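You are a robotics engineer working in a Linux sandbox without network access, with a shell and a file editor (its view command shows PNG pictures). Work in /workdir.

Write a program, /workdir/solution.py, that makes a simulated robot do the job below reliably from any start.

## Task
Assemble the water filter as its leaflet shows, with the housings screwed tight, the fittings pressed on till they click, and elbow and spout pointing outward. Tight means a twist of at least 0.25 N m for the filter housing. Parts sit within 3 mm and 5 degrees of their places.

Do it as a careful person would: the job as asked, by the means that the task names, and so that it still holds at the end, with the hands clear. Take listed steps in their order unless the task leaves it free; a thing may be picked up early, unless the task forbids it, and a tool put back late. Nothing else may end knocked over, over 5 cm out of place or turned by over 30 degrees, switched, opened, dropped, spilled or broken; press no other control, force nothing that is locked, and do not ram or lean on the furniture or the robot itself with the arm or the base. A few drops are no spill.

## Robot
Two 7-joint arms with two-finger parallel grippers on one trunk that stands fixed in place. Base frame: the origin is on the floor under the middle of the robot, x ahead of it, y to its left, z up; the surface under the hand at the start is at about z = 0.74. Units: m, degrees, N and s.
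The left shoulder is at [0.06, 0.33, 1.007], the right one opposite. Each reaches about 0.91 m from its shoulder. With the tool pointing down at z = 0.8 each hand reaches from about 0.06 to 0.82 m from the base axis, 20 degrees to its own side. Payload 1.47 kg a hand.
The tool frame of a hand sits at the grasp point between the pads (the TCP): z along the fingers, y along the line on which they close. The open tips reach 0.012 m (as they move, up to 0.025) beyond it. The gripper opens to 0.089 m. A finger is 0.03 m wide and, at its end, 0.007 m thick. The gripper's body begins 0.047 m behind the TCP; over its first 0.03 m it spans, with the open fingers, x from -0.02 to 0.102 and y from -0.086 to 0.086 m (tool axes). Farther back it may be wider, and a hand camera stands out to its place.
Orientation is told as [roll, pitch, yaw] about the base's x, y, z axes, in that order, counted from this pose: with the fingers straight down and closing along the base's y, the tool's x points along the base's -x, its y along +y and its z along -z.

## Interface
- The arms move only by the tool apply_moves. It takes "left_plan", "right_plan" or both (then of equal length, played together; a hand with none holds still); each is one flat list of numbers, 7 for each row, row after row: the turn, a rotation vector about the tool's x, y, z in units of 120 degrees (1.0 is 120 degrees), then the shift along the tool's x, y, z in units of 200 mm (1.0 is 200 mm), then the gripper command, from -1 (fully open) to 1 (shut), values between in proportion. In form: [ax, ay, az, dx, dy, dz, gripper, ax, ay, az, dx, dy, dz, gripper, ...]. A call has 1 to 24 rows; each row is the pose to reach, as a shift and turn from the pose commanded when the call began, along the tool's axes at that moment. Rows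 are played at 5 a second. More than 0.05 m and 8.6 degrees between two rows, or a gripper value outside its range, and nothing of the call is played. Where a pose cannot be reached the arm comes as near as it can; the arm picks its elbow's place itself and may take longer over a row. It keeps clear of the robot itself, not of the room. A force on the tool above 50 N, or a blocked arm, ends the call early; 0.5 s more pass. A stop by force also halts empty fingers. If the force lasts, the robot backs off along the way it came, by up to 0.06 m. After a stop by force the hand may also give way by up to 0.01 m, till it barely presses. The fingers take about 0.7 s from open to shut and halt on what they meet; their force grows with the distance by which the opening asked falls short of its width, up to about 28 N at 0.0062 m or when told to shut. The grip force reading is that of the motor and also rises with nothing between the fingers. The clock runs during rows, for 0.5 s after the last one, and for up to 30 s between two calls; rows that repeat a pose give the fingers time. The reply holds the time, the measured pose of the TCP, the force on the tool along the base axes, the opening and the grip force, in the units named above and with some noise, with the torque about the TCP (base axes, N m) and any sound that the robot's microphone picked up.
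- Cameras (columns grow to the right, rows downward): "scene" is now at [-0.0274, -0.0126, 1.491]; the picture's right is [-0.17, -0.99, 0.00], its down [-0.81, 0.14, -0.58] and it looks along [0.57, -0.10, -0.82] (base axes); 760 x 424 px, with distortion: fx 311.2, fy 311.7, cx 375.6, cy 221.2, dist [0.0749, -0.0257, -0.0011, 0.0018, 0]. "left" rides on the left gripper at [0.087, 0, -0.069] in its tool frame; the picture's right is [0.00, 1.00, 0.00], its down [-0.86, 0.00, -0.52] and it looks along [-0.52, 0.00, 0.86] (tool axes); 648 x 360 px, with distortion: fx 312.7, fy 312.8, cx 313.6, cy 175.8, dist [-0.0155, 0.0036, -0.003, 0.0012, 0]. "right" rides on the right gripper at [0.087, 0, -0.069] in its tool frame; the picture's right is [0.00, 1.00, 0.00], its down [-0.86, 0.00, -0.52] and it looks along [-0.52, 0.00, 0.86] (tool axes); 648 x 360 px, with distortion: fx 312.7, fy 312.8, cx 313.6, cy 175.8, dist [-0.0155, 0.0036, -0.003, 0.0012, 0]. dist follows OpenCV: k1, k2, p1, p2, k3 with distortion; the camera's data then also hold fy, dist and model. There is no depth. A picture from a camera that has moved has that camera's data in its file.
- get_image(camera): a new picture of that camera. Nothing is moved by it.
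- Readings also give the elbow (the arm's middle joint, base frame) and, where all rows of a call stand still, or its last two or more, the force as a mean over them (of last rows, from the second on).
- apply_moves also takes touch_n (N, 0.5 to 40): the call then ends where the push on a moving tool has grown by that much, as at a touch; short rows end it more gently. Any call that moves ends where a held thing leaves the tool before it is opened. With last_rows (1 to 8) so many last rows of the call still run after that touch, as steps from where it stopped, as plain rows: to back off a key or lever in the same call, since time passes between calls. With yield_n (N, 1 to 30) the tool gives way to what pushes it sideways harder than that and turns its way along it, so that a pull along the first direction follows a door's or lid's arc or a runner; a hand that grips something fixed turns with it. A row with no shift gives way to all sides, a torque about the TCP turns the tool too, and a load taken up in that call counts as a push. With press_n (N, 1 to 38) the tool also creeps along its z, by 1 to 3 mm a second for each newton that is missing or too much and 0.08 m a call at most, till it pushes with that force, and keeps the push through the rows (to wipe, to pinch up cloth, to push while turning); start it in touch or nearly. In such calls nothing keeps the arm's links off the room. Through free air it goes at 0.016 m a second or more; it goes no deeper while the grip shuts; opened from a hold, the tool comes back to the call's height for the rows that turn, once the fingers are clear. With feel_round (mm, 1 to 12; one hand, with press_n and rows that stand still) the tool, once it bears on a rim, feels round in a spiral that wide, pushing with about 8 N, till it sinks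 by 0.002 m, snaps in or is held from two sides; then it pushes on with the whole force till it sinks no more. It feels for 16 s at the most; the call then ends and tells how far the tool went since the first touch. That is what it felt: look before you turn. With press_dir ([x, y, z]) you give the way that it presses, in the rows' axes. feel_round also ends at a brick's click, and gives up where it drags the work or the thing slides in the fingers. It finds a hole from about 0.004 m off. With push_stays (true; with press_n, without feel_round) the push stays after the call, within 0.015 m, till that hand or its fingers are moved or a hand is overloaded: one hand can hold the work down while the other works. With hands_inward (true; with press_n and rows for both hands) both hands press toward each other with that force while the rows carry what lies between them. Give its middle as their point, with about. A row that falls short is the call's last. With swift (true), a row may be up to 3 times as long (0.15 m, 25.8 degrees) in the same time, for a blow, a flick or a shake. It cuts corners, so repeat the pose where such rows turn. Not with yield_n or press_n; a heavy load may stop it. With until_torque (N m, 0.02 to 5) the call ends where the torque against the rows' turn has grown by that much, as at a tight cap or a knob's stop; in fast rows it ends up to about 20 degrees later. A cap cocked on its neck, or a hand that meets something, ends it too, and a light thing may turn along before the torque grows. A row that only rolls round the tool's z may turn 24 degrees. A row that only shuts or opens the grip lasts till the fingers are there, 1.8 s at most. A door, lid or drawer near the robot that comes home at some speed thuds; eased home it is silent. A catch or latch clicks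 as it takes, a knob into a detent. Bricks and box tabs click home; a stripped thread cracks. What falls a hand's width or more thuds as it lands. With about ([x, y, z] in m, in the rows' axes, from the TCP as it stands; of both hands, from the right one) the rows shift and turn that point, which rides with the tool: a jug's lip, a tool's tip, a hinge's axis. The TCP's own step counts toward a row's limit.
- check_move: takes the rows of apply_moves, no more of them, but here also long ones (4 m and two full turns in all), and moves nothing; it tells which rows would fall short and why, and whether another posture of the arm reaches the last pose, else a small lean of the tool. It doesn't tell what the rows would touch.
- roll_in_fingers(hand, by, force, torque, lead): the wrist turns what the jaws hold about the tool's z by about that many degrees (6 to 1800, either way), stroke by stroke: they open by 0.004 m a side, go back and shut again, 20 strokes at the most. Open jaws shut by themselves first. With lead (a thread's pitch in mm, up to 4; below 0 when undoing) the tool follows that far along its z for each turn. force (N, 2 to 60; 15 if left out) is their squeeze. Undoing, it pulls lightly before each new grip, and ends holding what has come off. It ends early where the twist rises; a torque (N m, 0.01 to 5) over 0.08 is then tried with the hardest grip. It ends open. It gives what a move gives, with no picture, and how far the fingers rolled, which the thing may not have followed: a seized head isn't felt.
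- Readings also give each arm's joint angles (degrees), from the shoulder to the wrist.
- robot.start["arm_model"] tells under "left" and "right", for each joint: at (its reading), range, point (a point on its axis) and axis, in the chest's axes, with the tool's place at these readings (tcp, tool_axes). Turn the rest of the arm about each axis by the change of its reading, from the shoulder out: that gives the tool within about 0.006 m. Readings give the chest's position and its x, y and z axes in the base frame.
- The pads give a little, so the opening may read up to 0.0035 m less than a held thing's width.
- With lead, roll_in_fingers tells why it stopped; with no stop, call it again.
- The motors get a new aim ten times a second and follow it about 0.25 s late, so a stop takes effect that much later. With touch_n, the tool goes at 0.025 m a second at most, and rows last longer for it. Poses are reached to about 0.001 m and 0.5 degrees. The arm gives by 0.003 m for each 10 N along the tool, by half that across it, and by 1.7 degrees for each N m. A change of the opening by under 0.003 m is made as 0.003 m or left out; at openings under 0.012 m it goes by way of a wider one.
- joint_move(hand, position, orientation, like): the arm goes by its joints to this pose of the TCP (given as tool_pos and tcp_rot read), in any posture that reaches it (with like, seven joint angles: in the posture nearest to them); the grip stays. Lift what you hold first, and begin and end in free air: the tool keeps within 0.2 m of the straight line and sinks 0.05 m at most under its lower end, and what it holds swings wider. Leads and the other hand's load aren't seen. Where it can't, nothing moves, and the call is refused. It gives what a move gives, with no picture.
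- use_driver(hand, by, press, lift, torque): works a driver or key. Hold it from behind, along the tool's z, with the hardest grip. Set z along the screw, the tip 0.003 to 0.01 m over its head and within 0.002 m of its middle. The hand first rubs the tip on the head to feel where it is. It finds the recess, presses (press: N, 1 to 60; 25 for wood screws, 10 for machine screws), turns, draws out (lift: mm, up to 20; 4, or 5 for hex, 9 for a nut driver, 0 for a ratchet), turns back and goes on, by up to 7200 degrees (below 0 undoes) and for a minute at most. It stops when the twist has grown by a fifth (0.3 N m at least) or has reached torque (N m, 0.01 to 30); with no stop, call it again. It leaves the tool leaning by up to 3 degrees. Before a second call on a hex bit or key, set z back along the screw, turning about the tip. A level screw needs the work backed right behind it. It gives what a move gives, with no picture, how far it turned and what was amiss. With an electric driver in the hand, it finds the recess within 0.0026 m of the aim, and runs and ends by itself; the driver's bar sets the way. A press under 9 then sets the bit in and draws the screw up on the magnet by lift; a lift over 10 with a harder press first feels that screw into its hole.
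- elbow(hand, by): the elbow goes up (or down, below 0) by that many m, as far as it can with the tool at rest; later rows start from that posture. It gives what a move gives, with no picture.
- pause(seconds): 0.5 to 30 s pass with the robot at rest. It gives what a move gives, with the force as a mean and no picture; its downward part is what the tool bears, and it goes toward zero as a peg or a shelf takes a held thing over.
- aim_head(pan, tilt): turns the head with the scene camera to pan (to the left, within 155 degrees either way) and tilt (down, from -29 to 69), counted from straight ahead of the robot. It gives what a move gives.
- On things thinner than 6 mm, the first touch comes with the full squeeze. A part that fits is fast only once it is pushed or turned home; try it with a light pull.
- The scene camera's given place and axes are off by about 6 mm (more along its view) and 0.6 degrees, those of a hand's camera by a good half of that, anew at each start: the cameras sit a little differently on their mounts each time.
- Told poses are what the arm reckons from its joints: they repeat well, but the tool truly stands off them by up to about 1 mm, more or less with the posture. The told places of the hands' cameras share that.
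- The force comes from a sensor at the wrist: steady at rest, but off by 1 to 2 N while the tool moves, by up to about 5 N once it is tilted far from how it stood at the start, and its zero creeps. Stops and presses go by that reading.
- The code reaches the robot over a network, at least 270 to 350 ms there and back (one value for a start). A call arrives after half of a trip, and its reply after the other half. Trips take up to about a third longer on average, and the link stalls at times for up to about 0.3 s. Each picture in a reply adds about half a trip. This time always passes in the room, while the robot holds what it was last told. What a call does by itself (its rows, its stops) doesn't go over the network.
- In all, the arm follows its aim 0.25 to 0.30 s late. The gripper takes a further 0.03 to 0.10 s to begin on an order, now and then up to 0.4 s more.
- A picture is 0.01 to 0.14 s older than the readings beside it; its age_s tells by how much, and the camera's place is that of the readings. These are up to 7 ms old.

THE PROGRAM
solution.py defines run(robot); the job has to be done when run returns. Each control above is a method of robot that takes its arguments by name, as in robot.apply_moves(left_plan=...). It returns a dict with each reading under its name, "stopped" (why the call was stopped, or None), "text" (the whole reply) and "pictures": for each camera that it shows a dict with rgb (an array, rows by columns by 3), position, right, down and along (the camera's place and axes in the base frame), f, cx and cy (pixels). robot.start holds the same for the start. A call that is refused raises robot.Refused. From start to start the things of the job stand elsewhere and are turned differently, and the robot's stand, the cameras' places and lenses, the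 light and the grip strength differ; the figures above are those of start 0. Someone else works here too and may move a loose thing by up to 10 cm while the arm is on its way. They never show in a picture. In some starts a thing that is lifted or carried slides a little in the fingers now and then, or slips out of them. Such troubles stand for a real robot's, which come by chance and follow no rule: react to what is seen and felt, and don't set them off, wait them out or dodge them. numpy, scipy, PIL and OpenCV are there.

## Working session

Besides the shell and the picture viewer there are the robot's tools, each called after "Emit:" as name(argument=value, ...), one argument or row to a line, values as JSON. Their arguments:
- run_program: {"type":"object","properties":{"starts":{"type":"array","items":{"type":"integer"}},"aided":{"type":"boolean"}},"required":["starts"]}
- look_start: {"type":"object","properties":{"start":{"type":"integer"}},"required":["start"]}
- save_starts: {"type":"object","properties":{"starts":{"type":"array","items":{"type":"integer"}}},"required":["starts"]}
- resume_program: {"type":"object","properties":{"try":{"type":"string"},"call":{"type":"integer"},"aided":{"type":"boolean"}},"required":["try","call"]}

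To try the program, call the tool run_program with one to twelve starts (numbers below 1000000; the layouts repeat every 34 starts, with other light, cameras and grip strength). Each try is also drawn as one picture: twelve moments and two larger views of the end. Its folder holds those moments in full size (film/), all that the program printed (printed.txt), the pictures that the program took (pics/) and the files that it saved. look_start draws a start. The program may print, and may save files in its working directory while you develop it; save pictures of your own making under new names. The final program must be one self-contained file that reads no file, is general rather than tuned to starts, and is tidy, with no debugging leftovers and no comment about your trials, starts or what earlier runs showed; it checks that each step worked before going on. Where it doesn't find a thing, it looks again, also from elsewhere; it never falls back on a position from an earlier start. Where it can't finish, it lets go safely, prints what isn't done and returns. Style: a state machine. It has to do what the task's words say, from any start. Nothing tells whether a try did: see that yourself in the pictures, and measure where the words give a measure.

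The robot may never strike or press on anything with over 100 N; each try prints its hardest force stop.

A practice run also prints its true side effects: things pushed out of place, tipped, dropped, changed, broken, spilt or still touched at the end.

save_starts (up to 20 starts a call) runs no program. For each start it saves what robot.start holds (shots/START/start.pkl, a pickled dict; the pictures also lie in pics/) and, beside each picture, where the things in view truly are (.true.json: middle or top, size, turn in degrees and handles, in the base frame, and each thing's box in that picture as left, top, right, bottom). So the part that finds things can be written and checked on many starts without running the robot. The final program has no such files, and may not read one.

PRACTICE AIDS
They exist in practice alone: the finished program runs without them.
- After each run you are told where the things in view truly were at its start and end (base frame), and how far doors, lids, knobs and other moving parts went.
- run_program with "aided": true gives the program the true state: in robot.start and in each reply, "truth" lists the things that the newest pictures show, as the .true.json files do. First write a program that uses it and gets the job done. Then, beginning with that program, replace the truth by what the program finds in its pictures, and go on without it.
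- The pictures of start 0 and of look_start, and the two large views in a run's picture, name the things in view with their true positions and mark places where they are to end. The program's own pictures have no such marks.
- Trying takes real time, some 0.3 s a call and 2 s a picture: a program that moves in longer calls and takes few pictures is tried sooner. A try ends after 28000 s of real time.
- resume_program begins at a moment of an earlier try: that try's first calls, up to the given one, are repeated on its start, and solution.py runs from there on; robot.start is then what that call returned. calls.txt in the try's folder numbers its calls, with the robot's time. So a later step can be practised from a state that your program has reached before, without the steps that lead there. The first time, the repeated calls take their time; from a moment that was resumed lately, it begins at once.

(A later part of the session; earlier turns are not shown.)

```bash
cd /workdir; cat src/8*.py src/9*.py 2>/dev/null | head -900
```

```text
# --------------------------------------------------------------------------------------------
# The state machine
# --------------------------------------------------------------------------------------------

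# For the left arm: the point looked at, the camera's distance, its azimuth and its lean.
OVERVIEWS = [((600, 380), 470, 30, 36), ((570, 370), 440, 82, 33), ((440, 300), 440, 180, 33),
             ((590, 160), 440, -90, 33), ((700, 90), 440, -60, 27)]
MOST_MISHAPS, MOST_VIEWS = 50, 24
EMPTY_WIDTH, SCREW_OPENING, PLUG_TIP = 2.5, 68.0, 102.0
SNUG, TIGHT, TIGHT_ENOUGH = 0.15, 0.5, 0.35  # twists in N m


@dataclass
class Screwing:
    """A housing that is being screwed on: the foot of its axis, the tool's pose at the start of
    a stroke as seen from there, the angle of a stroke, and the angle turned so far."""
    step: Step
    foot: np.ndarray
    grip: np.ndarray
    stroke: float
    turned: float = 0.0
    strokes: int = 0


class Job:
    """Each state is a method that does one thing, checks it, and returns the next state.

    survey -> decide, and from there by one of these ways back to decide:
        hunt
        inspect
        reach -> grasp -> carry -> align -> insert (-> press) -> release (-> check)
        reach -> shove
        replan -> carry -> ...
        tamp -> check
        straddle -> stroke <-> tighten -> withdraw
    or at last (give_up ->) finish.  A mishap in any state leads through `recover` to `decide`.
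    """

    def __init__(self, robot):
        self.robot, self.arms = robot, [Arm(robot, side) for side in ("left", "right")]
        self.arms[0].other, self.arms[1].other = self.arms[::-1]
        self.views = [View(arm.camera, robot.start["pictures"][arm.side], arm.width) for arm in self.arms]
        self.scene = self.foreman = self.task = self.screwing = None
        self.arm, self.way_out = self.arms[0], None  # the arm at work, and where it can draw back to
        self.as_taken = self.in_hand = None  # the held part's pose in the tool: as gripped, as last seen
        self.idle_force, self.tries = np.zeros(3), 0
        self.seated, self.secured = {}, set()  # the part of each step; those screwed or clicked on
        self.searched, self.rounds, self.misses, self.mishaps = defaultdict(list), Counter(), Counter(), 0
        self.inspected = None  # how things stood at the last inspection

    def run(self, state):
        while state:
            try:
                state = state()
            except (Mishap, self.robot.Refused) as mishap:
                self.mishaps += 1
                print(f"While in '{state.__name__}': {mishap}")
                state = self.recover if self.mishaps < MOST_MISHAPS + 10 else None
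        self.report()

    # ---- Helpers

    def is_seated(self, step):
        return step in self.seated and self.seated[step] in self.scene.mounted

    def is_done(self, step):
        return self.is_seated(step) and (step.kind not in ("housing", *FITTINGS) or self.seated[step] in self.secured)

    def open_steps(self):
        """The steps of the earliest stage that is not complete."""
        steps = [step for step in STEPS if not self.is_done(step)]
        return [step for step in steps if step.stage == steps[0].stage]

    def note_seated(self, step, body, sunk=0.0):
        self.scene.mount(body, raised(step.seat, -sunk))
        self.seated[step] = body

    def travel(self, arm, joints, opening=None):
        """Takes an arm to a posture by a free way, with the other arm parked.  The fingers close to
        a new opening before they leave, or open to it when they are there."""
        if np.abs(arm.other.joints - arm.other.parked).max() > 25 and joints is not arm.parked:
            self.travel(arm.other, arm.other.parked)
        self.arm, self.way_out, opening = arm, None, opening or arm.opening
        arm.set_opening(min(opening, arm.opening))
        spheres, loaded = hand_balls(round(arm.width)), self.scene.held is not None and arm is self.task.arm
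        if loaded:
            spheres = np.vstack([spheres, load_balls(self.scene.held.kind, self.in_hand)])
        stretches = Planner(self.scene, arm).stretches(joints, spheres, loaded)
        if stretches is None:
            raise Mishap(f"the {arm.side} arm has no free way")
        for posture, narrow in stretches:
            start = arm.pose
            if not narrow:
                arm.swing_to(posture)
            elif not arm.follow(arm.way_to(posture), touch_n=10):
                self.way_out = start
                raise Mishap(f"the {arm.side} hand met something on its way")
        arm.set_opening(opening)

    def view_of(self, target, distance, earlier):
        """A view of a point from another side than some earlier ones, or None if no hand gets there."""
        for arm in sorted(self.arms, key=lambda arm: span(arm, target)):
            move = Planner(self.scene, arm).best_view(target, distance, earlier)
            if np.isfinite(move.cost):
                self.travel(arm, move.joints)
                return arm.look()
        return None

    def lose(self, body):
        self.scene.lose(body)
        self.searched[body.kind], self.views = [], []

    def next_lookout(self, kind):
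        """The next place at which to look for a missing thing: the hints, then all over the table."""
        searched = self.searched[kind]
        sweep = grid((440, 660), self.scene.table[:, 1].mean() + np.arange(-480, 481, 240), [TABLE + 20])
        sweep = sweep[np.argsort(norm(sweep - searched[0]))] if searched else sweep
        places = [(hint, 70) for hint in self.scene.hints.get(kind, []) if len(searched) < 12] + [(place, 120) for place in sweep]
        return next((place for place, apart in places if all(norm((place - other)[:2]) > apart for other in searched)), None)

    def see_base(self, view, step, *but):
        """The base's pose as a close view of a seat shows it."""
        pose = self.scene.sight_base(view, step.seat, *but)
        if pose is None:
            self.lose(self.scene.base)
            raise Mishap("the base is not where it was")
        return pose

    def tool_at(self, height):
        """The tool pose that holds the part at a height over its goal."""
        return raised(self.task.goal, height) @ inverse(self.in_hand)

    def height(self):
        """How far the held part is over its goal."""
        return (self.arm.pose @ self.in_hand - self.task.goal)[2] @ (*self.task.body.middle, 1)

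    def mind_grip(self):
        if self.arm.width < EMPTY_WIDTH:
            raise Mishap(f"the {self.task.body.kind} slipped out of the fingers")

    # ---- Finding things

    def survey(self):
        """Looks over the table with both hand cameras and builds the model of it."""
        for arm in self.arms:
            arm.other.swing_to(arm.other.parked)
            for (x, y), distance, azimuth, lean in OVERVIEWS:
                arm.swing_to(arm.posture(looking_at((x, arm.sign * y, TABLE), distance, arm.sign * azimuth, lean)))
                self.views.append(arm.look())
        cameras = [arm.camera for arm in self.arms]
        for camera in cameras:
            own = [view for view in self.views if view.camera is camera]
            place_mount(camera, own)
            find_wood(camera, own)
        reconcile(self.views, cameras)
        for view in self.views:
            view.weigh_colours()
        self.scene = Scene(find_table(self.views))
        self.foreman = Foreman(self.scene, self.arms)
        self.scene.take_stock(self.views)
        return self.decide

    def hunt(self):
        """Looks for a missing thing at one more place, from several sides."""
        kind, target = next((kind, place) for kind in self.scene.missing() if (place := self.next_lookout(kind)) is not None)
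        self.searched[kind].append(target)
        for _ in range(3):
            eyes = [view.eye for view in self.views if norm(view.eye - target) < 480]
            if view := self.view_of(target, 420 if kind in FURNISHINGS else 330, eyes):
                self.views = [*self.views[1 - MOST_VIEWS:], view]
        if self.views:
            self.scene.take_stock(self.views)
        return self.decide

    def exposed(self):
        """The steps whose parts stand on the base with nothing yet to hold them."""
        topmost = {tuple(step.seat[:2, 3]): step for step in filter(self.is_seated, STEPS)}
        return [step for step in topmost.values() if step.kind in (*CARTRIDGES, "plug")]

    def inspect(self):
        """Makes sure that the cartridges and plugs are still in place before they are covered."""
        view, steps = None, self.exposed()
        for step in steps[1:] + steps[:1]:
            body = self.seated[step]
            if view is None or clearness(view, body, self.scene.without(body)) < 1.1:
                view = self.view_of(body.centre, 280, [])
                if view is None:
                    continue
                self.see_base(view, step)
            if not self.scene.confirm(body, view, FREE / 2):
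                self.lose(body)
                raise Mishap(f"the {body.kind} has left its seat")
        return self.decide

    # ---- Choosing

    def adopt(self, step):
        """Counts a part as seated if it is seen at the seat of a step."""
        seat = self.foreman.seat(step)
        for body in self.scene.loose():
            if body.kind == step.kind and step.kind not in FITTINGS:
                offset, lean = body.centre - point_of(seat, body.middle), tilt(body.pose)
                sunk = THREAD_DEPTH * (step.kind == "housing")
                if norm(offset[:2]) < 3 and -3 - sunk < offset[2] < 2.5 and min(lean, 180 - lean if step.kind in TWO_ENDED else lean) < 4:
                    self.note_seated(step, body, np.clip(-offset[2], 0, sunk))
                    return

    def decide(self):
        """Chooses what to do next."""
        def urgency(step):
            nearness = min(span(arm, self.foreman.seat(step)[:3, 3]) for arm in self.arms)
            return len(self.foreman.blockers(step)), step.kind != "spout", nearness

        if self.mishaps >= MOST_MISHAPS:
            return self.give_up
        if self.scene.held:
            return self.replan
        missing = self.scene.missing()
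        if any(self.next_lookout(kind) is not None for kind in missing):
            return self.hunt
        if "base" in missing:
            return self.search_again(["base"])
        for step in self.open_steps():
            if not self.is_seated(step):
                self.adopt(step)
        steps = sorted(self.open_steps(), key=urgency, reverse=True)
        if any(map(self.is_seated, steps)):
            return self.straddle
        if steps and steps[0].stage > 3 and self.inspected != (progress := (steps[0].stage, len(self.secured), self.mishaps)):
            self.inspected = progress
            return self.inspect
        if {step.kind for step in steps} == set(CARTRIDGES) and (task := self.foreman.fetching(steps[0])):
            self.task = task
            return self.reach
        # A part that was put on a seat and is missing may still be there.
        ready = [step for step in steps if step not in self.seated or step.kind not in missing]
        for step in ready:
            if task := self.foreman.tamping(step) or self.foreman.shoving(step, 4) or self.foreman.task_for(step):
                self.task = task
                return self.reach if task.plan.pick else self.tamp
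        for step in steps:
            rounds = self.rounds[step.kind]
            if task := self.foreman.making_room(step, rounds > 1) or rounds and self.foreman.shoving(step, 0):
                self.task = task
                return self.reach
        return self.search_again([step.kind for step in steps]) if steps else self.finish

    def search_again(self, kinds):
        """The state that looks afresh for the things of one of some kinds, if that is worth it."""
        kind = min(kinds, key=lambda kind: self.rounds[kind])
        self.rounds[kind] += 1
        if self.rounds[kind] > 3:
            return self.give_up
        if not self.scene.settle(kind):
            self.searched[kind] = []
            for body in self.scene.loose():
                if body.kind == kind:
                    self.lose(body)
        return self.decide

    def replan(self):
        """Chooses anew where to take the held part."""
        self.tries += 1
        self.foreman.spoiled[slant_of(self.task.plan.grasp)] += self.tries == 1
        grasp = self.task.plan.grasp._replace(tool=inverse(self.in_hand))
        step = self.task.step if self.scene.all_of("base") else None
        task = self.foreman.task_with(self.task.arm, step, grasp, self.tries)
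        if task is None or self.tries > 8:
            return self.lay_down
        self.task = task
        return self.carry

    # ---- Moving a part

    def reach(self):
        """Brings the hand over the part and makes sure that all is still as planned."""
        arm, body, plan = self.task.arm, self.task.body, self.task.plan
        self.foreman.barred.append(plan.pick.tool)
        self.travel(arm, plan.pick.joints, plan.grasp.opening)
        view, before = arm.look(), body.pose
        gone = [other for other in self.scene.vanished(view) if other is not body]
        gone += [] if self.scene.confirm(body, view, body.freedom * (1, 1, 0.25, 0.3, 0.3, 1)) else [body]
        for other in gone:
            self.lose(other)
        tool = body.pose @ inverse(before) @ plan.pick.tool
        if gone or not within(tool, plan.pick.tool, 6, 7):
            raise Mishap(f"things near the {body.kind} are not where they were")
        self.task.plan = plan._replace(pick=plan.pick._replace(tool=tool))
        return self.shove if plan.grasp.opening == SHUT else self.grasp

    def shove(self):
        """Pushes a part gently aside with the shut fingers.  Then it has to be found anew."""
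        arm, body, plan = self.task.arm, self.task.body, self.task.plan
        self.way_out = backed(plan.pick.tool, HOVER)
        arm.move(self.way_out)
        if arm.feel(plan.pick.tool, 4):
            arm.feel(plan.place.tool, 6, 3)
            self.foreman.forget_failures_at(body)
        self.lose(body)
        self.way_out = backed(arm.pose, HOVER)
        arm.move(self.way_out)
        return self.decide

    def grasp(self):
        """Closes the fingers on the part and lifts it.  For a ring the tips go down till they touch."""
        arm, body, plan = self.task.arm, self.task.body, self.task.plan
        self.way_out, self.views = backed(plan.pick.tool, HOVER), []
        arm.move(self.way_out)
        if body.kind == "ring":
            arm.feel(raised(plan.pick.tool, -3.5), 3)
        elif not arm.feel(plan.pick.tool, 5):
            arm.move(backed(arm.pose, 1))
        if not within(arm.pose, plan.pick.tool, 4.5, 3):
            raise Mishap(f"the hand met something on its way to the {body.kind}")
        arm.set_opening(0)
        if not -3.5 < arm.width - plan.grasp.width < 5:
            width = arm.width
            arm.set_opening(plan.grasp.opening)
            self.misses[body] += 1
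            if self.misses[body] > 1:
                self.lose(body)
            raise Mishap(f"the fingers closed to {width:.0f} mm on the {body.kind}")
        offset = (inverse(arm.pose) @ plan.pick.tool)[:3, 3] * (1, 0, 1)
        self.as_taken = self.in_hand = frame(origin=offset) @ inverse(plan.grasp.tool)
        self.way_out = raised(arm.pose, Planner(self.scene, arm).lift_for(body))
        self.scene.held, self.tries = body, 0
        if not arm.feel(self.way_out, 20):
            self.scene.held, self.way_out = None, backed(plan.pick.tool, HOVER)
            arm.feel(plan.pick.tool, 5)
            arm.set_opening(plan.grasp.opening)
            raise Mishap(f"the {body.kind} does not lift freely")
        self.mind_grip()
        self.foreman.barred.pop()
        return self.carry

    def carry(self):
        self.travel(self.task.arm, self.task.plan.place.joints)
        self.mind_grip()
        return self.align

    def sight(self, on_base):
        """Looks how the part lies in the hand and where its goal, given on the base, really is."""
        arm, task = self.arm, self.task
        view = arm.look()
        self.mind_grip()
        in_hand, has_slid = self.scene.sight_held(view, arm.pose, self.as_taken)
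        if in_hand is not None:
            self.in_hand, self.as_taken = in_hand, in_hand if has_slid else self.as_taken
        task.body.pose = arm.pose @ self.in_hand
        if task.step:
            task.goal = self.see_base(view, task.step, task.body) @ on_base
            if in_hand is None:
                raise Mishap(f"the {task.body.kind} is not seen in the fingers as it was taken")

    def align(self):
        """Lowers the part stop by stop, and by sight brings it exactly over its goal.  A housing
        that bears on the tip of the plug has its closed end down."""
        arm, task = self.arm, self.task
        self.way_out = arm.pose
        on_base = task.step and inverse(self.scene.base.pose) @ task.goal
        for number, height in enumerate(task.stops):
            if number and not arm.feel(self.tool_at(height), 5):
                if task.body.kind == "housing" and self.height() > PLUG_TIP:
                    self.as_taken = self.in_hand = self.in_hand @ END_FOR_END
                raise Mishap(f"the {task.body.kind} met something over its seat")
            for _ in range(3):
                self.sight(on_base)
                if not within(self.tool_at(height), arm.pose, 14, 10):
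                    raise Mishap(f"the {task.body.kind} has shifted in the fingers")
                settled = within(self.tool_at(height), arm.pose, 2.5, 2)
                arm.move(self.tool_at(height))
                if settled:
                    break
        arm.rest()
        self.idle_force, arm.clicked = arm.force, False
        return self.insert

    def insert(self):
        """Lowers the part until it bears, and feels for the way in if that is too soon."""
        arm, task = self.arm, self.task
        if arm.feel(self.tool_at(-3), 4, 1.6 if task.step else 5):
            arm.feel(self.tool_at(-9 if task.step else -25), 4)
        caught = 9 if task.body.kind in FITTINGS else task.slack + 4
        if task.step and self.height() > caught:
            arm.push_down(10, 4, feel_round=4 + 2 * min(self.tries, 2))
        self.mind_grip()
        if task.step and not -6 < self.height() < caught:
            raise Mishap(f"the {task.body.kind} stops {self.height():.0f} mm over its place")
        return self.press if task.mounts and task.body.kind in FITTINGS else self.release

    def press(self):
        """Presses a fitting on until it clicks.  With no click heard, a light pull tells."""
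        arm = self.arm
        for force in (18, 26, 34):
            if not arm.clicked:
                arm.push_down(force, 10)
        if not arm.clicked:
            arm.unload(self.idle_force)
            if arm.feel(raised(arm.pose, 6), 5):
                raise Mishap(f"the {self.task.body.kind} did not click on")
        self.secured.add(self.task.body)
        return self.release

    def release(self):
        """Lets go and draws back."""
        arm, task = self.arm, self.task
        arm.unload(self.idle_force)
        self.scene.held, task.body.pose = None, task.goal
        task.body.freedom = FLAT if abs(task.goal[2, 2]) > 0.99 else FREE
        if task.mounts:
            self.note_seated(task.step, task.body)
        arm.set_opening(round(max(task.plan.grasp.width, arm.width) + LET_GO))
        self.way_out = backed(arm.pose, HOVER)
        arm.move(self.way_out)
        return self.decide if task.mounts and task.body.kind == "housing" else self.check

    def tamp(self):
        """Frees a ring that is caught on its collar.  One finger presses its high side onto the
        rim and wipes it off; then both go down beside the collar."""
        arm, task = self.task.arm, self.task
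        self.travel(arm, task.plan.place.joints, TAMP_OPENING)
        on_base, self.way_out, self.views = inverse(self.scene.base.pose) @ task.plan.place.tool, arm.pose, []
        tool = self.see_base(arm.look(), task.step) @ on_base
        start = tool @ shift(y=TAMP_DRAG * np.sign(tool[:3, 1] @ task.body.pose[:3, 2]))
        arm.move(raised(start, 28))
        arm.feel(raised(start, 9), 2.5, 1.6)
        arm.follow(blend(arm.pose, raised(tool, arm.pose[2, 3] - tool[2, 3] - 0.5), np.linspace(0, 1, 7)[1:]))
        arm.feel(tool, 9, 1.6)
        arm.move(raised(tool, HOVER))
        self.note_seated(task.step, task.body)
        return self.check

    def check(self):
        """Looks whether the part has stayed where it was put.  A ring often catches on its collar."""
        task, view = self.task, self.arm.look()
        self.way_out = None
        if task.step:
            self.see_base(view, task.step, task.body)
        body, goal, centre = task.body, task.body.pose, task.body.centre
        if task.mounts and body.kind == "ring":
            seen = self.scene.confirm(body, view, FREE / 2, RING_CAUGHT)
        else:
            seen = self.scene.confirm(body, view, FREE if task.mounts else body.freedom * (1, 1, 0.25, 0.3, 0.3, 1))
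        stayed = norm(body.centre - centre) < (4 if task.mounts else 10) and angle_between(body.pose[:3, 2], goal[:3, 2]) < 8
        if seen and not stayed and body.kind == "ring":
            self.scene.unmount(body)
        elif body not in self.secured and not (seen and stayed):
            self.lose(body)
            raise Mishap(f"the {body.kind} is not seen where it was put")
        elif task.mounts:
            self.note_seated(task.step, body)
        return self.decide

    # ---- Screwing a housing tight

    def straddle(self):
        """Brings the open fingers down on both sides of a housing's band."""
        step = next(filter(self.is_seated, self.open_steps()))
        housing, self.views = self.seated[step], []
        strokes, arm = min(((Planner(self.scene, arm).best_strokes(housing), arm) for arm in self.arms
                            if span(arm, housing.centre) < 860), key=lambda pair: pair[0].cost, default=(NO_MOVE, None))
        if not np.isfinite(strokes.cost):
            return self.give_up
        grip = frame(origin=-housing.pose[:3, 3]) @ strokes.tool
        self.travel(arm, arm.chain.descend(backed(strokes.tool, 40)[None], strokes.joints)[0][0], SCREW_OPENING)
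        self.see_base(arm.look(), step)
        self.screwing = Screwing(step, frame(origin=housing.pose[:3, 3]), grip, strokes.angle)
        tool = self.screwing.foot @ grip
        self.way_out = backed(tool, 40)
        arm.move(self.way_out)
        if not arm.feel(tool, 5) and not within(arm.pose, tool, 3, 3):
            raise Mishap("the hand met something on its way to the housing")
        return self.stroke

    def seize(self):
        """Shuts the fingers on the housing's band."""
        self.screwing.strokes += 1
        self.arm.set_opening(0)
        trouble = ("is not between the fingers" if abs(self.arm.width - 56) > 3.5 else
                   "turns without getting tight" if self.screwing.turned > 2400 or self.screwing.strokes > 100 else None)
        if trouble:
            self.arm.set_opening(SCREW_OPENING)
            self.lose(self.seated[self.screwing.step])
            raise Mishap(f"the housing {trouble}")

    def wind(self, angles, **options):
        """Turns the gripped housing clockwise down its thread.  False if it was stopped."""
        arm, screwing, before = self.arm, self.screwing, self.arm.pose
        room = max(0, screwing.foot[2, 3] - TABLE - screwing.step.seat[2, 3] + THREAD_DEPTH)
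        way = shift(z=-np.minimum(THREAD_PITCH * angles / 360, room)) @ turn(Z, -angles)
        unhindered = arm.follow(screwing.foot @ way @ inverse(screwing.foot) @ before, **options)
        motion = arm.pose @ inverse(before)
        angle = 90 - heading(motion @ turn(Z, 90))
        band = point_of(motion @ screwing.foot, (0, 0, 105))
        screwing.foot = shift(*band[:2], screwing.foot[2, 3] - min(THREAD_PITCH * angle / 360, room))
        screwing.turned += angle
        return unhindered

    def turn_back(self):
        """Opens the fingers and takes them round to the start of a stroke."""
        arm, screwing = self.arm, self.screwing
        arm.set_opening(SCREW_OPENING)
        angle = 90 - heading(arm.pose @ inverse(screwing.grip) @ turn(Z, 90))
        arm.follow(screwing.foot @ turn(Z, np.linspace(-angle, 0, 2 + int(abs(angle) / 8))[1:]) @ screwing.grip)

    def stroke(self):
        """Turns the housing by one stroke of the wrist, or until it resists."""
        self.seize()
        unhindered = self.wind(np.arange(7.5, self.screwing.stroke + 1, 7.5), until_torque=SNUG)
        self.turn_back()
        return self.stroke if unhindered else self.tighten

    def tighten(self):
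        """Turns the housing on in small steps, and reads the twist after each with the hand at rest."""
        arm, screwing, twists = self.arm, self.screwing, [0.0]
        arm.rest()
        idle = arm.twist_about(screwing.foot[:3, 3])
        self.seize()
        while twists[-1] < TIGHT and len(twists) < 16:
            self.wind(np.full(2, 2.0))
            twists.append(arm.twist_about(screwing.foot[:3, 3]) - idle)
        if max(twists) > TIGHT_ENOUGH and twists[-1] > SNUG:
            return self.withdraw
        self.turn_back()
        return self.tighten if twists[-1] > SNUG else self.stroke

    def withdraw(self):
        """Lets go of a tight housing and notes where the base has come to stand."""
        arm, step = self.arm, self.screwing.step
        self.secured.add(self.seated[step])
        self.note_seated(step, self.seated[step], THREAD_DEPTH)
        arm.set_opening(SCREW_OPENING)
        self.way_out = backed(arm.pose, 40)
        arm.move(self.way_out)
        self.see_base(arm.look(), step)
        return self.decide

    # ---- Trouble, and the end

    def recover(self):
        """Gets the hand into free air after a mishap, and notes if it has lost its part."""
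        arm, held = self.arm, self.scene and self.scene.held
        arm.rest(1.5)
        if held and arm.width < EMPTY_WIDTH:
            self.scene.held, held.pose = None, arm.pose @ self.in_hand
            self.lose(held)
            self.scene.hints[held.kind] = [np.r_[held.centre[:2], TABLE + 30]]
        elif not held and arm.opening == 0 and arm.width > EMPTY_WIDTH:
            arm.set_opening(min(FULL_OPENING, round(arm.width + LET_GO)))
        if self.way_out is not None:
            way_out, self.way_out = self.way_out, None
            arm.move(way_out)
        return self.decide if self.scene else self.survey

    def lay_down(self):
        """Lowers the held part gently just where it is, and lets go."""
        arm, held = self.task.arm, self.scene.held
        arm.feel(raised(arm.pose, TABLE - arm.pose[2, 3]), 4)
        arm.set_opening(min(FULL_OPENING, round(arm.width + LET_GO)))
        self.scene.held, held.pose, self.way_out = None, arm.pose @ self.in_hand, backed(arm.pose, HOVER)
        self.lose(held)
        arm.move(self.way_out)
        return self.decide

    def give_up(self):
        return self.lay_down if self.scene.held else self.finish

    def finish(self):
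        """Takes both hands clear of the work."""
        for arm in (self.arm, self.arm.other):
            if np.abs(arm.joints - arm.parked).max() > 25:
                self.travel(arm, arm.parked)

    def report(self):
        undone = [f"{step.kind} (stage {step.stage})" for step in STEPS if not self.is_done(step)]
        print("Not done: " + ", ".join(undone) if undone else "The filter is assembled.")


def run(robot):
    job = Job(robot)
    job.run(job.survey)
```

```bash
cd /workdir; cat src/50_sight.py src/55_scene.py
```

```text
# --------------------------------------------------------------------------------------------
# Finding things: a search over coloured regions, then a fit to the edges
# --------------------------------------------------------------------------------------------

PAINTS = ["elsewhere", "wood", "teal", "paper", "chrome", "glass", "white", "black", "grey", "orange", "red", "green", "blue"]
ARCH = 62  # the tilt at which the spout rests on its foot and its mouth
REST_TILTS = {"ring": (0,), "plug": (0, 42, 126, 180), "gauge": (0, 66, 90, 180), "knob": (0, 90, 180), "spout": (ARCH, 90, 90)}
SIDED = ("elbow", "spout", *FURNISHINGS)
FACING = ("leaflet", "ring board", "spout board")
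CARTRIDGES = ("sediment", "carbon", "resin")
TWO_ENDED = ("ring", *CARTRIDGES)
TWO_FACED = {"base": 2, "plug": 0, "housing": 0}  # easily mistaken for themselves, turned about this axis
SPOUT_ROLLS = turn(Z, np.arange(20, 360, 20))


def nudged(poses, steps, pivots):
    """Poses shifted and turned about pivots by steps of (x, y, z, rotation vector)."""
    return frame(origin=pivots + steps[..., :3]) @ spin(steps[..., 3:]) @ frame(origin=-pivots) @ poses


def find_table(views):
    """The near right and far left corners of the wooden top."""
    xs, ys = np.arange(100, 1400, 5), np.arange(-1100, 1000, 5)
    floor, votes = grid(xs, ys, [TABLE]), 0
    for view in views:
        pixels = view.project(floor)
        wood = np.maximum(view.likeness["wood"], view.likeness["teal"] - 0.05) > np.maximum(view.likeliest - 0.1, 1)
        seen = view.shows(pixels) & ~view.fingers.hides(view.eye, floor) & (norm(floor - view.eye) < 1000)
        votes = votes + seen * np.where(view.look_up(wood, pixels), 1, -0.7)
    wood = ndimage.binary_opening(votes.reshape(len(xs), len(ys)) > 0.9, iterations=2)
    corners = []
    for places, counts, size in zip((xs, ys), (wood.sum(1), wood.sum(0)), TABLE_SIZE):
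        edge = np.convolve(np.minimum(counts, 30) - 8, np.ones(size // 5), "valid")
        corners.append(places[np.argmax(edge)] + np.array([0.0, size]))
    return np.transpose(corners)


def drawing(view, body, grow=0):
    """A body as the view would show it, in numbers of PAINTS."""
    def layer(solid):
        return max(solid.half) < 100, -norm(point_of(body.pose, solid.pose[:3, 3]) - view.eye)

    drawn = np.zeros(view.rgb.shape[:2], np.uint8)
    for solid in sorted(body.solids, key=layer):
        view.paint(drawn, moved(body.pose, hull(solid)), PAINTS.index(solid.colour), grow * (solid.colour != "teal"))
        if body.kind == "ring":
            view.paint(drawn, moved(body.pose @ solid.pose, circle(24) * (solid.bore - 1.5 * grow)), 0)
    return drawn


class Evidence:
    """How strongly the pixels of a view speak for each colour, beyond what known things explain."""

    def __init__(self, view, table, bodies):
        self.view, self.maps = view, {}
        self.expected = np.zeros(view.rgb.shape[:2], np.uint8)
        view.paint(self.expected, grid(np.linspace(*table[:, 0], 30), np.linspace(*table[:, 1], 30), [TABLE]), 1)
        for body in sorted(bodies, key=lambda body: (body.kind not in FURNISHINGS, -norm(body.centre - view.eye))):
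            drawn = drawing(view, body, 2)
            np.copyto(self.expected, drawn, where=drawn > 0)
        self.cover = self.expected > PAINTS.index("teal")
        self.blind = drawing(view, view.fingers, 3) > 0

    def likeness(self, colour):
        known = self.view.likeness
        if colour == "glass":
            return np.max([known["glass on teal"], known["glass on wood"], known["blue"]], 0).astype(np.float32)
        return known["white" if colour == "paper" else colour].astype(np.float32)

    def background(self):
        """The log-likelihood of each pixel if it shows what is expected there."""
        if "background" not in self.maps:
            anything = self.view.likeliest
            loose = {"elsewhere": 0.3, "paper": 1.5, "chrome": 0, "glass": 0}
            layers = [anything - loose[name] if name in loose else self.likeness(name) for name in PAINTS]
            for name in ("paper", "white"):
                layers[PAINTS.index(name)] = np.maximum(self.likeness("white"), anything - 1.5)
            self.maps["background"] = np.take_along_axis(np.array(layers), self.expected[None], 0)[0]
        return self.maps["background"]

    def of(self, colour):
        """A map from -1 (this colour is not here) to 1 (it is here, and nothing known explains it)."""
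        if colour not in self.maps:
            if colour == "chrome":
                odds = np.where((self.expected == 0) | self.cover, 0, np.clip(3 - self.background(), -0.4, 2))
            else:
                odds = self.likeness(colour) - np.maximum(self.background(), self.view.likeliest - 2.5)
            odds = np.clip(odds / 2.5, np.where(self.cover, -0.2, -0.5 if colour == "paper" else -1), 1)
            odds = cv2.GaussianBlur(np.where(self.blind, 0, odds).astype(np.float32), (0, 0), 0.8)
            odds[[0, -1]], odds[:, [0, -1]] = 0, 0
            self.maps[colour] = odds
        return self.maps[colour]


def probes(body, count):
    """Points spread over the outside of a body, by colour."""
    spread = {}
    for solid in (solid for solid in body.solids if solid.half[0] * max(solid.half) > 25):
        points = skin(solid, body.reach / 14)
        spread.setdefault(solid.colour, []).append(points[body.gap(moved(body.pose, points)) > -0.05])
    spread = {colour: np.vstack(points) for colour, points in spread.items()}
    total = sum(np.sqrt(len(points)) for points in spread.values())
    return {colour: points[np.random.default_rng(0).permutation(len(points))[:int(count * np.sqrt(len(points)) / total)]]
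            for colour, points in spread.items()}


def region_score(points, poses, evidence):
    """For each pose, the mean evidence under the probe points, summed over the views."""
    score = np.zeros(len(poses))
    for colour, local in points.items():
        placed = moved(poses, local).astype(np.float32)
        for item in evidence:
            score += item.view.look_up(item.of(colour), item.view.project(placed)).sum(1)
    return score / sum(map(len, points.values()))


def coloured_places(body, evidence, table, count):
    """Clouds of points in space at which the views agree on a body's main colour, best first."""
    step, colour = 5.0, body.solids[0].colour
    corner = np.r_[table[0] - 30, TABLE + 3]
    size = np.int32(np.r_[np.minimum(table[1], (1050, 800)) + 30 - corner[:2], 165] / step)
    votes, seen = np.zeros((2, *size[::-1]), np.float32)
    for item in evidence:
        lens = item.view.camera.matrix @ inverse(item.view.pose)[:3]
        weight = np.float32(~item.blind * np.where(item.cover, 0.35, 1))
        layers = np.dstack([item.of(colour) * weight, weight])
        for level in range(size[2]):
            plane = lens @ np.transpose([(step, 0, 0, 0), (0, step, 0, 0), (*(corner + level * step * Z), 1)])
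            warped = cv2.warpPerspective(layers, plane, size[:2], flags=cv2.INTER_LINEAR | cv2.WARP_INVERSE_MAP)
            warped[np.add.outer(plane[2, 1] * np.arange(size[1]), plane[2, 0] * np.arange(size[0])) + plane[2, 2] < 30] = 0
            votes[level] += warped[..., 0]
            seen[level] += warped[..., 1]
    agreement = (votes / (seen + 1.5)).T
    blur = np.sort(body.solids[0].half)[1] / 2.5 / step
    density, places = ndimage.gaussian_filter(np.maximum(agreement, 0) ** 2, blur, mode="constant"), []
    cells = np.argwhere(agreement > 0.1)
    while len(places) < count and len(cells):
        distance = norm(cells - cells[np.argmax(density[tuple(cells.T)])]) * step
        cloud = cells[distance < 0.8 * body.reach]
        cloud = cloud[agreement[tuple(cloud.T)] > 0.6 * agreement[tuple(cloud.T)].max()]
        places.append(corner + step * cloud)
        cells = cells[distance > max(body.reach * 0.9, 30)]
    return places


def guesses(body, spots, rng, count, known):
    """Random poses of a body that put its first solid on one of the spots.  If the body is only
    free to lie flat, they are poses in which it can rest on the ground there."""
    rotation = turn(Z, rng.uniform(-1, 1, count) * (35 if body.kind in FACING else 180))
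    if body.kind in FURNISHINGS:
        return frame(rotation[:, :3, :3], rng.choice(spots, count))
    askew = rng.random((2, count)) < 0.5 * body.freedom[2]
    lean = np.where(askew[0], np.degrees(np.arccos(rng.uniform(-1, 1, count))), rng.choice(REST_TILTS.get(body.kind, (0, 90, 90)), count))
    roll = np.where(askew[1], rng.uniform(0, 360, count), rng.choice((-90, 90), count) * (lean != ARCH))
    rotation = (rotation @ turn(Y, lean) @ turn(Z, roll))[:, :3, :3]
    anchors = rng.choice(skin(body.solids[0], body.reach / 10), count)
    poses = frame(rotation, rng.choice(spots, count) - np.einsum("nij,nj->ni", rotation, anchors))
    if body.freedom[2]:
        return poses
    lowest = moved(poses, np.vstack([hull(solid) for solid in body.solids]))[..., 2].min(1)
    return raised(poses, ground_under(point_of(poses, body.middle), known) - lowest)


def distinct(body, poses, scores, count, apart):
    """The best of some poses that differ from each other in place or bearing."""
    marks = moved(poses, body.middle + body.reach * np.array([Z, -Z, X if body.kind in SIDED else 0 * X]))
    chosen, left = [], np.argsort(-scores)
    while len(left) and len(chosen) < count:
        chosen.append(left[0])
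        left = left[norm(marks[left] - marks[left[0]]).max(1) > apart]
    return poses[chosen], scores[chosen]


def climb(body, poses, evidence, rng, points=90, start=0.25, end=0.012, tries=24):
    """Lets each pose wander toward better agreement with the coloured regions."""
    points = probes(body, points)
    scale = body.freedom * np.repeat([body.reach, 57], 3)
    for size in np.geomspace(start, end, 14):
        steps = rng.normal(size=(len(poses), tries, 6)) * scale * size * (rng.random((len(poses), tries, 6)) < 0.6)
        steps[:, 0] = 0
        variants = nudged(poses[:, None], steps, point_of(poses, body.middle)[:, None])
        lowest = moved(variants, np.vstack(list(points.values())))[..., 2].min(-1) - TABLE
        scores = region_score(points, variants.reshape(-1, 4, 4), evidence).reshape(lowest.shape)
        scores -= 0.1 * np.maximum(-1 - lowest, 0) + 0.005 * np.maximum(lowest - 16, 0)
        if body.kind in FACING:
            scores -= np.abs(heading(variants)) > 35
        poses, scores = variants[np.arange(len(poses)), scores.argmax(1)], scores.max(1)
    return poses, scores


def outline_in_view(body, view, others):
    """The points of a body's outline that a view shows, their pixels and directions in the picture,
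    and the zoom: close up, where a pixel is finer than the shapes are known, several count as one."""
    eye, grain = point_of(inverse(body.pose), view.eye), norm(body.centre - view.eye) / view.camera.matrix[0, 0]
    zoom = max(1, 0.65 / grain)
    pieces = [outline(solid, eye, 4 * grain * zoom) for solid in body.solids]
    local, ways = (np.vstack(part) for part in zip(*pieces))
    points = moved(body.pose, local)
    pixels = view.project(points)
    along = view.project(moved(body.pose, local + ways)) - pixels
    keep = view.shows(pixels, 4) & (norm(along) > 0.1) & (points[:, 2] > TABLE - 1)
    sight = unit(body.centre - view.eye)
    nearby = [other for other in others if norm(np.cross(sight, other.centre - view.eye)) < other.reach + 1.3 * body.reach]
    for other in (body, view.fingers, *nearby):
        keep[keep] = ~other.hides(view.eye, points[keep])
    return local[keep], pixels[keep], unit(along[keep]), zoom


def edge_profiles(body, view, others, span):
    """The visible outline points of a body, their pixels and normals in the picture, and the
    strength of the edges found along these normals, in steps of half a pixel."""
    local, pixels, along, zoom = outline_in_view(body, view, others)
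    if len(local) == 0:
        return None
    normals = along[:, ::-1] * (1, -1)
    line = pixels[:, None] + normals[:, None] * zoom * np.arange(-span - 1, span + 1.1, 0.5)[:, None]
    tones = sum(cv2.remap(view.smooth, (line + aside * along[:, None]).astype(np.float32), None, cv2.INTER_LINEAR,
                          borderMode=cv2.BORDER_REPLICATE) for aside in (-1.2, 0, 1.2)) / 3
    return local, pixels, normals / zoom, norm(tones[:, 3:-1] - tones[:, 1:-3])


def nearest_edges(strength, expected):
    """The offset of the edge next to the expected one in each profile, and the trust it deserves."""
    rows, offsets = np.arange(len(strength)), (np.arange(strength.shape[1]) - strength.shape[1] // 2) / 2
    peaks = (strength[:, 1:-1] >= strength[:, :-2]) & (strength[:, 1:-1] > strength[:, 2:])
    column = np.argmax(peaks * strength[:, 1:-1] * np.exp(-((offsets[1:-1] - expected[:, None]) / 1.6) ** 2), 1) + 1
    before, top, after = (strength[rows, column + i] for i in (-1, 0, 1))
    between = np.clip(0.25 * (after - before) / np.maximum(2 * top - before - after, 1e-6), -0.5, 0.5)
    return offsets[column] + between, peaks[rows, column - 1] * top ** 2 / (top ** 2 + 0.35 ** 2)


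def fit_edges(body, views, others, spread, spans, pivot=None, weight=150):
    """Moves a body, by about `spread` along and about the axes of a pivot frame, until its outline
    lies on the edges in the views.  Returns the share of the outline that found an edge."""
    pivot = frame(origin=body.centre) if pivot is None else pivot
    start, axes, rng = body.pose, pivot[:3, :3], np.random.default_rng(0)
    values, support = np.zeros(6), 0.0

    def pose_at(values):
        return nudged(start, ((values * spread).reshape(values.shape[:-1] + (2, 3)) @ axes.T).reshape(values.shape), pivot[:3, 3])

    for span in spans:
        strengths, slopes = [], []
        for view in views:
            found = edge_profiles(body, view, others, span)
            if found:
                local, pixels, normals, strength = found
                shifted = view.project(moved(pose_at(values + 0.01 * np.eye(6)), local))
                slopes.append(np.sum((shifted - pixels) * normals, -1).T / 0.01)
                strengths.append(strength)
        if sum(map(len, strengths)) < 12:
            return 0.0
        strength, slope, step = np.vstack(strengths), np.vstack(slopes), np.zeros(6)
        if span > 3:
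            some = rng.permutation(len(slope))[:700]
            merit = np.pad(strength / (strength + 0.5), ((0, 0), (1, 1)), constant_values=0.2)
            for size in np.geomspace(1, 0.04, 10):
                variants = step + size * rng.normal(size=(300, 6)) * (np.arange(300) > 0)[:, None]
                columns = np.clip(np.rint(2 * (variants @ slope[some].T + span)) + 1, 0, merit.shape[1] - 1).astype(int)
                step = variants[np.argmax(merit[some, columns].mean(1) - 0.002 * np.sum((values + variants) ** 2, 1))]
        target, trust = nearest_edges(strength, slope @ step)
        step += robust_step(slope, target - slope @ step, trust * min(1, weight / len(slope)), values + step)
< truncated lines 265-373 >
...rgsort(-worth)[:count] if worth[number] > 0.1]


def search_furnishing(body, evidence, table, known):
    """The likeliest sighting of one of the large things."""
    rng = np.random.default_rng(0)
    poses = guesses(body, grid(np.arange(table[0, 0], 1050, 10), np.arange(*table[:, 1], 10), [TABLE]), rng, 5000, known)
    poses, _ = distinct(body, poses, region_score(probes(body, 40), poses, evidence), 40, 0.5 * body.reach)
    poses, _ = distinct(body, *climb(body, poses, evidence, rng), 6, 0.5 * body.reach)
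    return best_sighting(body, climb(body, poses, evidence, rng, 900, 0.08, 0.005, 12)[0], evidence, known)


def search_place(kind, spots, evidence, known, former):
    """The likeliest sighting of a part at a cloud of points that have its colour.  In doubt, a
    part that was there before has stayed in its former pose."""
    rng, body = np.random.default_rng(0), Body(kind, np.eye(4))
    body.pose = frame(origin=spots.mean(0) - body.middle)
    evidence = best_views(evidence, body, known)
    if not evidence:
        return Sighting(0, 0, 0, body)
    starts = []
    for shape, count in ((body.at(body.pose, FLAT), 5), (body, 7)):
        poses = guesses(shape, spots, rng, 1800, known)
        poses, _ = distinct(shape, poses, region_score(probes(shape, 40), poses, evidence), 4 * count, 0.4 * body.reach)
        starts += list(distinct(shape, *climb(shape, poses, evidence, rng), count, 0.3 * body.reach)[0])
    found = best_sighting(body, starts, evidence, known)
    if former is not None and norm(point_of(former, body.middle) - found.body.centre) < 15:
        stayed = sighting(body.at(former), evidence, known)
        return stayed if stayed.merit > 0.75 * found.merit else found
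    return found


def search_upright(foot, evidence, known):
    """The likeliest sighting of the spout standing with its foot at some place."""
    body = Body("spout", foot)
    evidence = best_views(evidence, body, [], 6)
    poses = body.pose @ turn(Z, np.arange(0, 360, 3))
    poses, _ = distinct(body, poses, region_score(probes(body, 300), poses, evidence), 5, 15)
    return max((sighting(Body("spout", pose, freedom=np.array([0.5, 0.5, 0.05, 0.3, 0.3, 1])), evidence, known)
                for pose in poses), key=lambda one: one.merit)


# --------------------------------------------------------------------------------------------
# The model of the table
# --------------------------------------------------------------------------------------------

# What there is, in the order in which it is best looked for, and the edge support that proves it.
STOCK = {"base": (1, 0.37), "leaflet": (1, 0.33), "spout board": (1, 0.33), "ring board": (1, 0.33),
         "ring": (3, 0.6), "plug": (3, 0.56), "resin": (1, 0.6), "sediment": (1, 0.62), "carbon": (1, 0.58),
         "spout": (1, 0.3), "housing": (3, 0.34), "knob": (1, 0.64), "gauge": (1, 0.66), "elbow": (1, 0.6)}
WEAKLY = 0.72  # the share of that support which will do for a thing that is expected
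SOUGHT_AS = {"leaflet": SHAPES["leaflet"][:1], "ring board": SHAPES["spout board"]}


class Scene:
    """Where everything is.  `mounted` holds the parts on the base with their poses on it, and
    `held` the part in a hand.  `hints` are places where missing things may be, `last_seen` their
    former poses and `faint` their best weak sightings.  A missing base stays an obstacle as a `ghost`."""

    def __init__(self, table):
        self.table, self.bodies, self.mounted, self.held = table, [], {}, None
        self.hints, self.ghosts, self.last_seen, self.faint = {}, [], {}, defaultdict(list)

    def all_of(self, kind):
        return [body for body in self.bodies if body.kind == kind]

    def loose(self):
        return [body for body in self.without(*self.mounted) if body.kind not in FURNISHINGS]

    def without(self, *bodies):
        """What stands on the table, but for some bodies."""
        gone = (self.held, *bodies, *(() if self.all_of("base") else self.mounted))
        return [body for body in self.bodies if body not in gone]

    def obstacles(self):
        return [*self.without(), *self.ghosts]

    def missing(self):
        return [kind for kind, (count, _) in STOCK.items() if len(self.all_of(kind)) < count]

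    @property
    def base(self):
        return self.all_of("base")[0]

    def assembly(self, pose, *but):
        """The base at some pose with the parts on it, as one body."""
        return Body("base", pose, SHAPES["base"] + [solid._replace(pose=seat @ solid.pose) for body, seat in self.mounted.items()
                                                    for solid in body.solids if body not in but])

    def move_base(self, pose):
        self.base.pose = shift(*pose[:2, 3], TABLE) @ turn(Z, heading(pose))
        for body, seat in self.mounted.items():
            body.pose = self.base.pose @ seat

    def mount(self, body, seat):
        self.mounted[body], body.pose, body.freedom = seat, self.base.pose @ seat, FLAT

    def unmount(self, body):
        self.mounted.pop(body, None)
        body.freedom = FREE

    def lose(self, body):
        """Takes a thing that is not where it was thought to be out of the model."""
        if body.kind == "base":
            self.ghosts = [self.assembly(body.pose)]
        for board in self.all_of("spout board") if body.kind == "spout" else []:
            self.lose(board)
        self.bodies.remove(body)
        self.mounted.pop(body, None)
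        self.hints[body.kind] = [body.centre, *self.hints.get(body.kind, [])]
        self.last_seen[body.kind] = body.pose

    def evidence(self, views, *unknown):
        return [Evidence(view, self.table, self.without(*unknown)) for view in views]

    def is_drawing(self, body):
        """What seems to be in or under the leaning leaflet is one of its drawings."""
        return any(leaflet.hides(body.centre + 500 * Z, body.centre[None] - 10 * Z)[0] for leaflet in self.all_of("leaflet"))

    def could_rest(self, body):
        """Whether a thing has room where it is sighted, and something to rest on."""
        points = moved(body.pose, body.skin)
        gaps = [other.gap(points) for other in self.without() if other.kind != "leaflet"]
        return all(np.mean(gap < -4) < 0.15 for gap in gaps) and -8 < body.bottom - TABLE and np.min([points[:, 2] - TABLE, *gaps]) < 10

    def spout_stands(self):
        """Where the spout may stand upright: on its stud, if it was last seen there, or in its holder."""
        studs, former = [base.pose @ ONTO_STUD.seat for base in self.all_of("base")], self.last_seen.get("spout", np.eye(4))
        return [*(stud for stud in studs if norm((stud - former)[:2, 3]) < 15),
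                *(board.pose @ SPOUT_HOLDER for board in self.all_of("spout board"))]

    def sightings(self, kind, views):
        """Sightings of a thing of this kind that is not in the model yet, likeliest first."""
        evidence, known = self.evidence(views), self.without()
        if kind in FURNISHINGS:
            shape = self.assembly(np.eye(4)) if kind == "base" else Body(kind, np.eye(4), SOUGHT_AS.get(kind))
            yield search_furnishing(shape, evidence, self.table, known)
            return
        for foot in self.spout_stands() if kind == "spout" else []:
            yield search_upright(foot, evidence, known)
        for spots in coloured_places(Body(kind, np.eye(4)), evidence, self.table, 5):
            yield search_place(kind, spots, evidence, known, self.last_seen.get(kind))

    def add(self, body):
        if "board" in body.kind:
            body = Body("ring board" if body.centre[1] > np.mean(self.table[:, 1]) else "spout board", body.pose)
        elif body.kind in FURNISHINGS:
            body = Body(body.kind, body.pose)
        if body.kind == "ring" and tilt(body.pose) > 90:
            body.pose = turned_over(body)
        self.bodies.append(body)
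        self.faint[body.kind] = []
        if body.kind == "base":
            self.ghosts = []
            self.move_base(body.pose)

    def find(self, kind, views):
        """Adds one more thing of a kind, if the views show it.  Otherwise notes the best hints."""
        doubtful, needed = [], STOCK[kind][1]
        least_match = 0 if kind == "elbow" else 0.2  # its grey hardly differs from the boards
        for found in self.sightings(kind, views):
            drawn = kind not in FURNISHINGS and self.is_drawing(found.body)
            seen = 6 if kind in FURNISHINGS else min(6, coverage(found.body, views, self.without()))
            likely = found.support > WEAKLY * needed and found.match > least_match and seen > 1.5
            if likely and not drawn and self.could_rest(found.body):
                if found.support > needed:
                    self.add(found.body)
                    return True
                self.faint[kind].append(found._replace(merit=found.merit * seen))
            doubtful.append((found.match * found.support * (0.3 if drawn else 1), found.body.centre))
        self.hints[kind] = [centre for worth, centre in sorted(doubtful, key=lambda one: -one[0]) if worth > 0.08]
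        return False

    def settle(self, kind):
        """Takes the best weak sighting of a missing thing for true, if there is one."""
        best = max(self.faint[kind], key=lambda one: one.merit, default=None)
        if best:
            self.add(best.body)
        return best is not None

    def take_stock(self, views):
        """Looks for what is missing; each find explains some pixels and so helps the next."""
        tried = {}
        while todo := [kind for kind in self.missing() if tried.get(kind) != len(self.bodies)]:
            kind = min(todo, key=lambda kind: kind in tried and kind not in FURNISHINGS or tried.get(kind, 0) / 100)
            if not self.find(kind, views):
                tried[kind] = len(self.bodies)

    def confirm(self, body, view, freedom, mishaps=()):
        """Fits a part to a close view: tightly and loosely from its pose, and from what some mishaps
        would make of that.  False if the view does not show it near its place."""
        def fit(change, share, spans, bonus=0.0):
            one = sighting(body.at(body.pose @ change, share * freedom), evidence, others, spans)
            return one._replace(merit=one.support + 0.25 * one.match + bonus)

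        evidence, others, still = self.evidence([view], body), self.without(body), np.eye(4)
        found = max(fit(still, 0.3, (5, 3, 2), 0.04), fit(still, 1, (9, 4, 2)),
                    *(fit(change, 1, (5, 3, 2)) for change in mishaps), key=lambda one: one.merit)
        there = found.support > WEAKLY * STOCK[body.kind][1] and found.match > -0.15
        if there:
            body.pose = found.body.pose
        return there

    def vanished(self, view):
        """The loose parts whose places a view shows well, but empty."""
        return [body for body in self.loose() if clearness(view, body, self.without(body)) > 1.3 and body.kind != "spout"
                and colour_match(body, self.evidence([view], body))[0] < -0.3]

    def sight_base(self, view, seat, *but):
        """Fits the base to a close view of a seat.  Returns the base's pose as the view shows it,
        which shares the camera's errors with all else in that view, or None if it is not there."""
        whole = self.assembly(self.base.pose, *but)
        others = [*self.without(self.base, *self.mounted), *but]
        if len(outline_in_view(whole, view, others)[0]) < 40:
            return whole.pose
        before = (whole.pose @ seat)[:3, 3]
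        if fit_edges(whole, [view], others, (3, 3, 1, 0.25, 0.25, 1), (9, 4, 2), frame(origin=before)) < 0.36:
            return None
        seen = (whole.pose @ seat)[:3, 3]
        ray = unit(seen - view.eye)
        level = seen + ray * (before[2] - seen[2]) * ray[2] / max(ray[2] ** 2, 0.15)
        self.move_base(frame(origin=level) @ turn(Z, heading(whole.pose)) @ frame(origin=-seat[:3, 3]))
        return whole.pose

    def sight_held(self, view, tool, in_hand):
        """Fits the held part to a view from its hand.  Returns its pose in the hand, or None, and
        whether it has slid from where it was thought to be."""
        kind, grip = self.held.kind, tool @ shift(z=tip_depth(view.opening) - 8)
        shape, proof = Body(kind, tool @ in_hand, CLOSE_UPS.get(kind)), 0.24 if kind in CLOSE_UPS else 0.36
        loose = 3.0 * np.abs(in_hand[:3, 2]) * (kind == "elbow") + 2.0 * X * (kind == "ring")

        def fit(swung, spread, spans, sunk=0):
            variant = shape.at(shift(z=-sunk) @ grip @ turn(Y, swung) @ inverse(grip) @ shape.pose)
            return fit_edges(variant, [view], [], spread + np.r_[0, 0, 0, loose], spans, grip, 12), inverse(tool) @ variant.pose

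        if len(outline_in_view(shape, view, [])[0]) < 20:
            return in_hand, False
        firm = fit(0, (1.5, 0.7, 1.2, 0.7, 1.5, 0.7), (5, 3, 2))
        slid = max(fit(0, (6, 0.8, 6, 1.5, 8, 1.5), (16, 6, 3)),
                   *(fit(0, (2.5, 0.8, 3, 1, 2, 1), (7, 4, 2), sunk) for sunk in (7, 14, 21)), key=lambda one: one[0])
        if max(firm[0], slid[0]) < 1.4 * proof:
            slid = max(slid, *(fit(swung, (6, 0.8, 6, 1.5, 8, 1.5), (16, 6, 3)) for swung in (-60, -40, -20, 20, 40, 60)),
                       key=lambda one: one[0])
        has_slid = slid[0] > firm[0] + 0.06
        support, pose = slid if has_slid else firm
        return pose if support > proof else None, has_slid

    def free_places(self, body, stance):
        """Poses of a part in a stance on level ground all over the work's part of the table, by
        spot and heading, and the room around the part in each."""
        corner = np.array([self.table[0, 0], self.table[:, 1].mean() - 600])
        cells = grid(corner[0] + np.arange(0, 550, 5), corner[1] + np.arange(0, 1200, 5), [TABLE])
        ground = ground_under(cells, self.obstacles()).reshape(110, 240)
        taken = (ground > TABLE + 10) | (np.abs(cells[:, 1] - self.table[:, 1].mean()) > np.ptp(self.table[:, 1]) / 2 - 20).reshape(110, 240)
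        taken[[0, -1]], taken[:, [0, -1]] = True, True

        def cell_of(points):
            return tuple(np.moveaxis(np.clip(np.rint((points[..., :2] - corner) / 5), 0, (109, 239)).astype(int), -1, 0))

        for other in self.without(body):
            points = moved(other.pose, other.skin)
            taken[cell_of(points[points[:, 2] > TABLE + (10 if other.kind in FURNISHINGS else 0)])] = True
        spots = cells.reshape(110, 240, 3)[8:-8:4, 8:-8:4].reshape(-1, 3)
        footprint = moved(stance, body.skin[::len(body.skin) // 40 | 1]) * 1.15
        under = cell_of(spots[:, None, None] + footprint)
        room = np.where(np.ptp(ground[under], axis=-1) < 0.5, 5 * ndimage.distance_transform_edt(~taken)[under].min(-1), 0)
        return raised(frame(origin=spots[:, None]) @ stance, ground[under].max(-1) - TABLE), room
```

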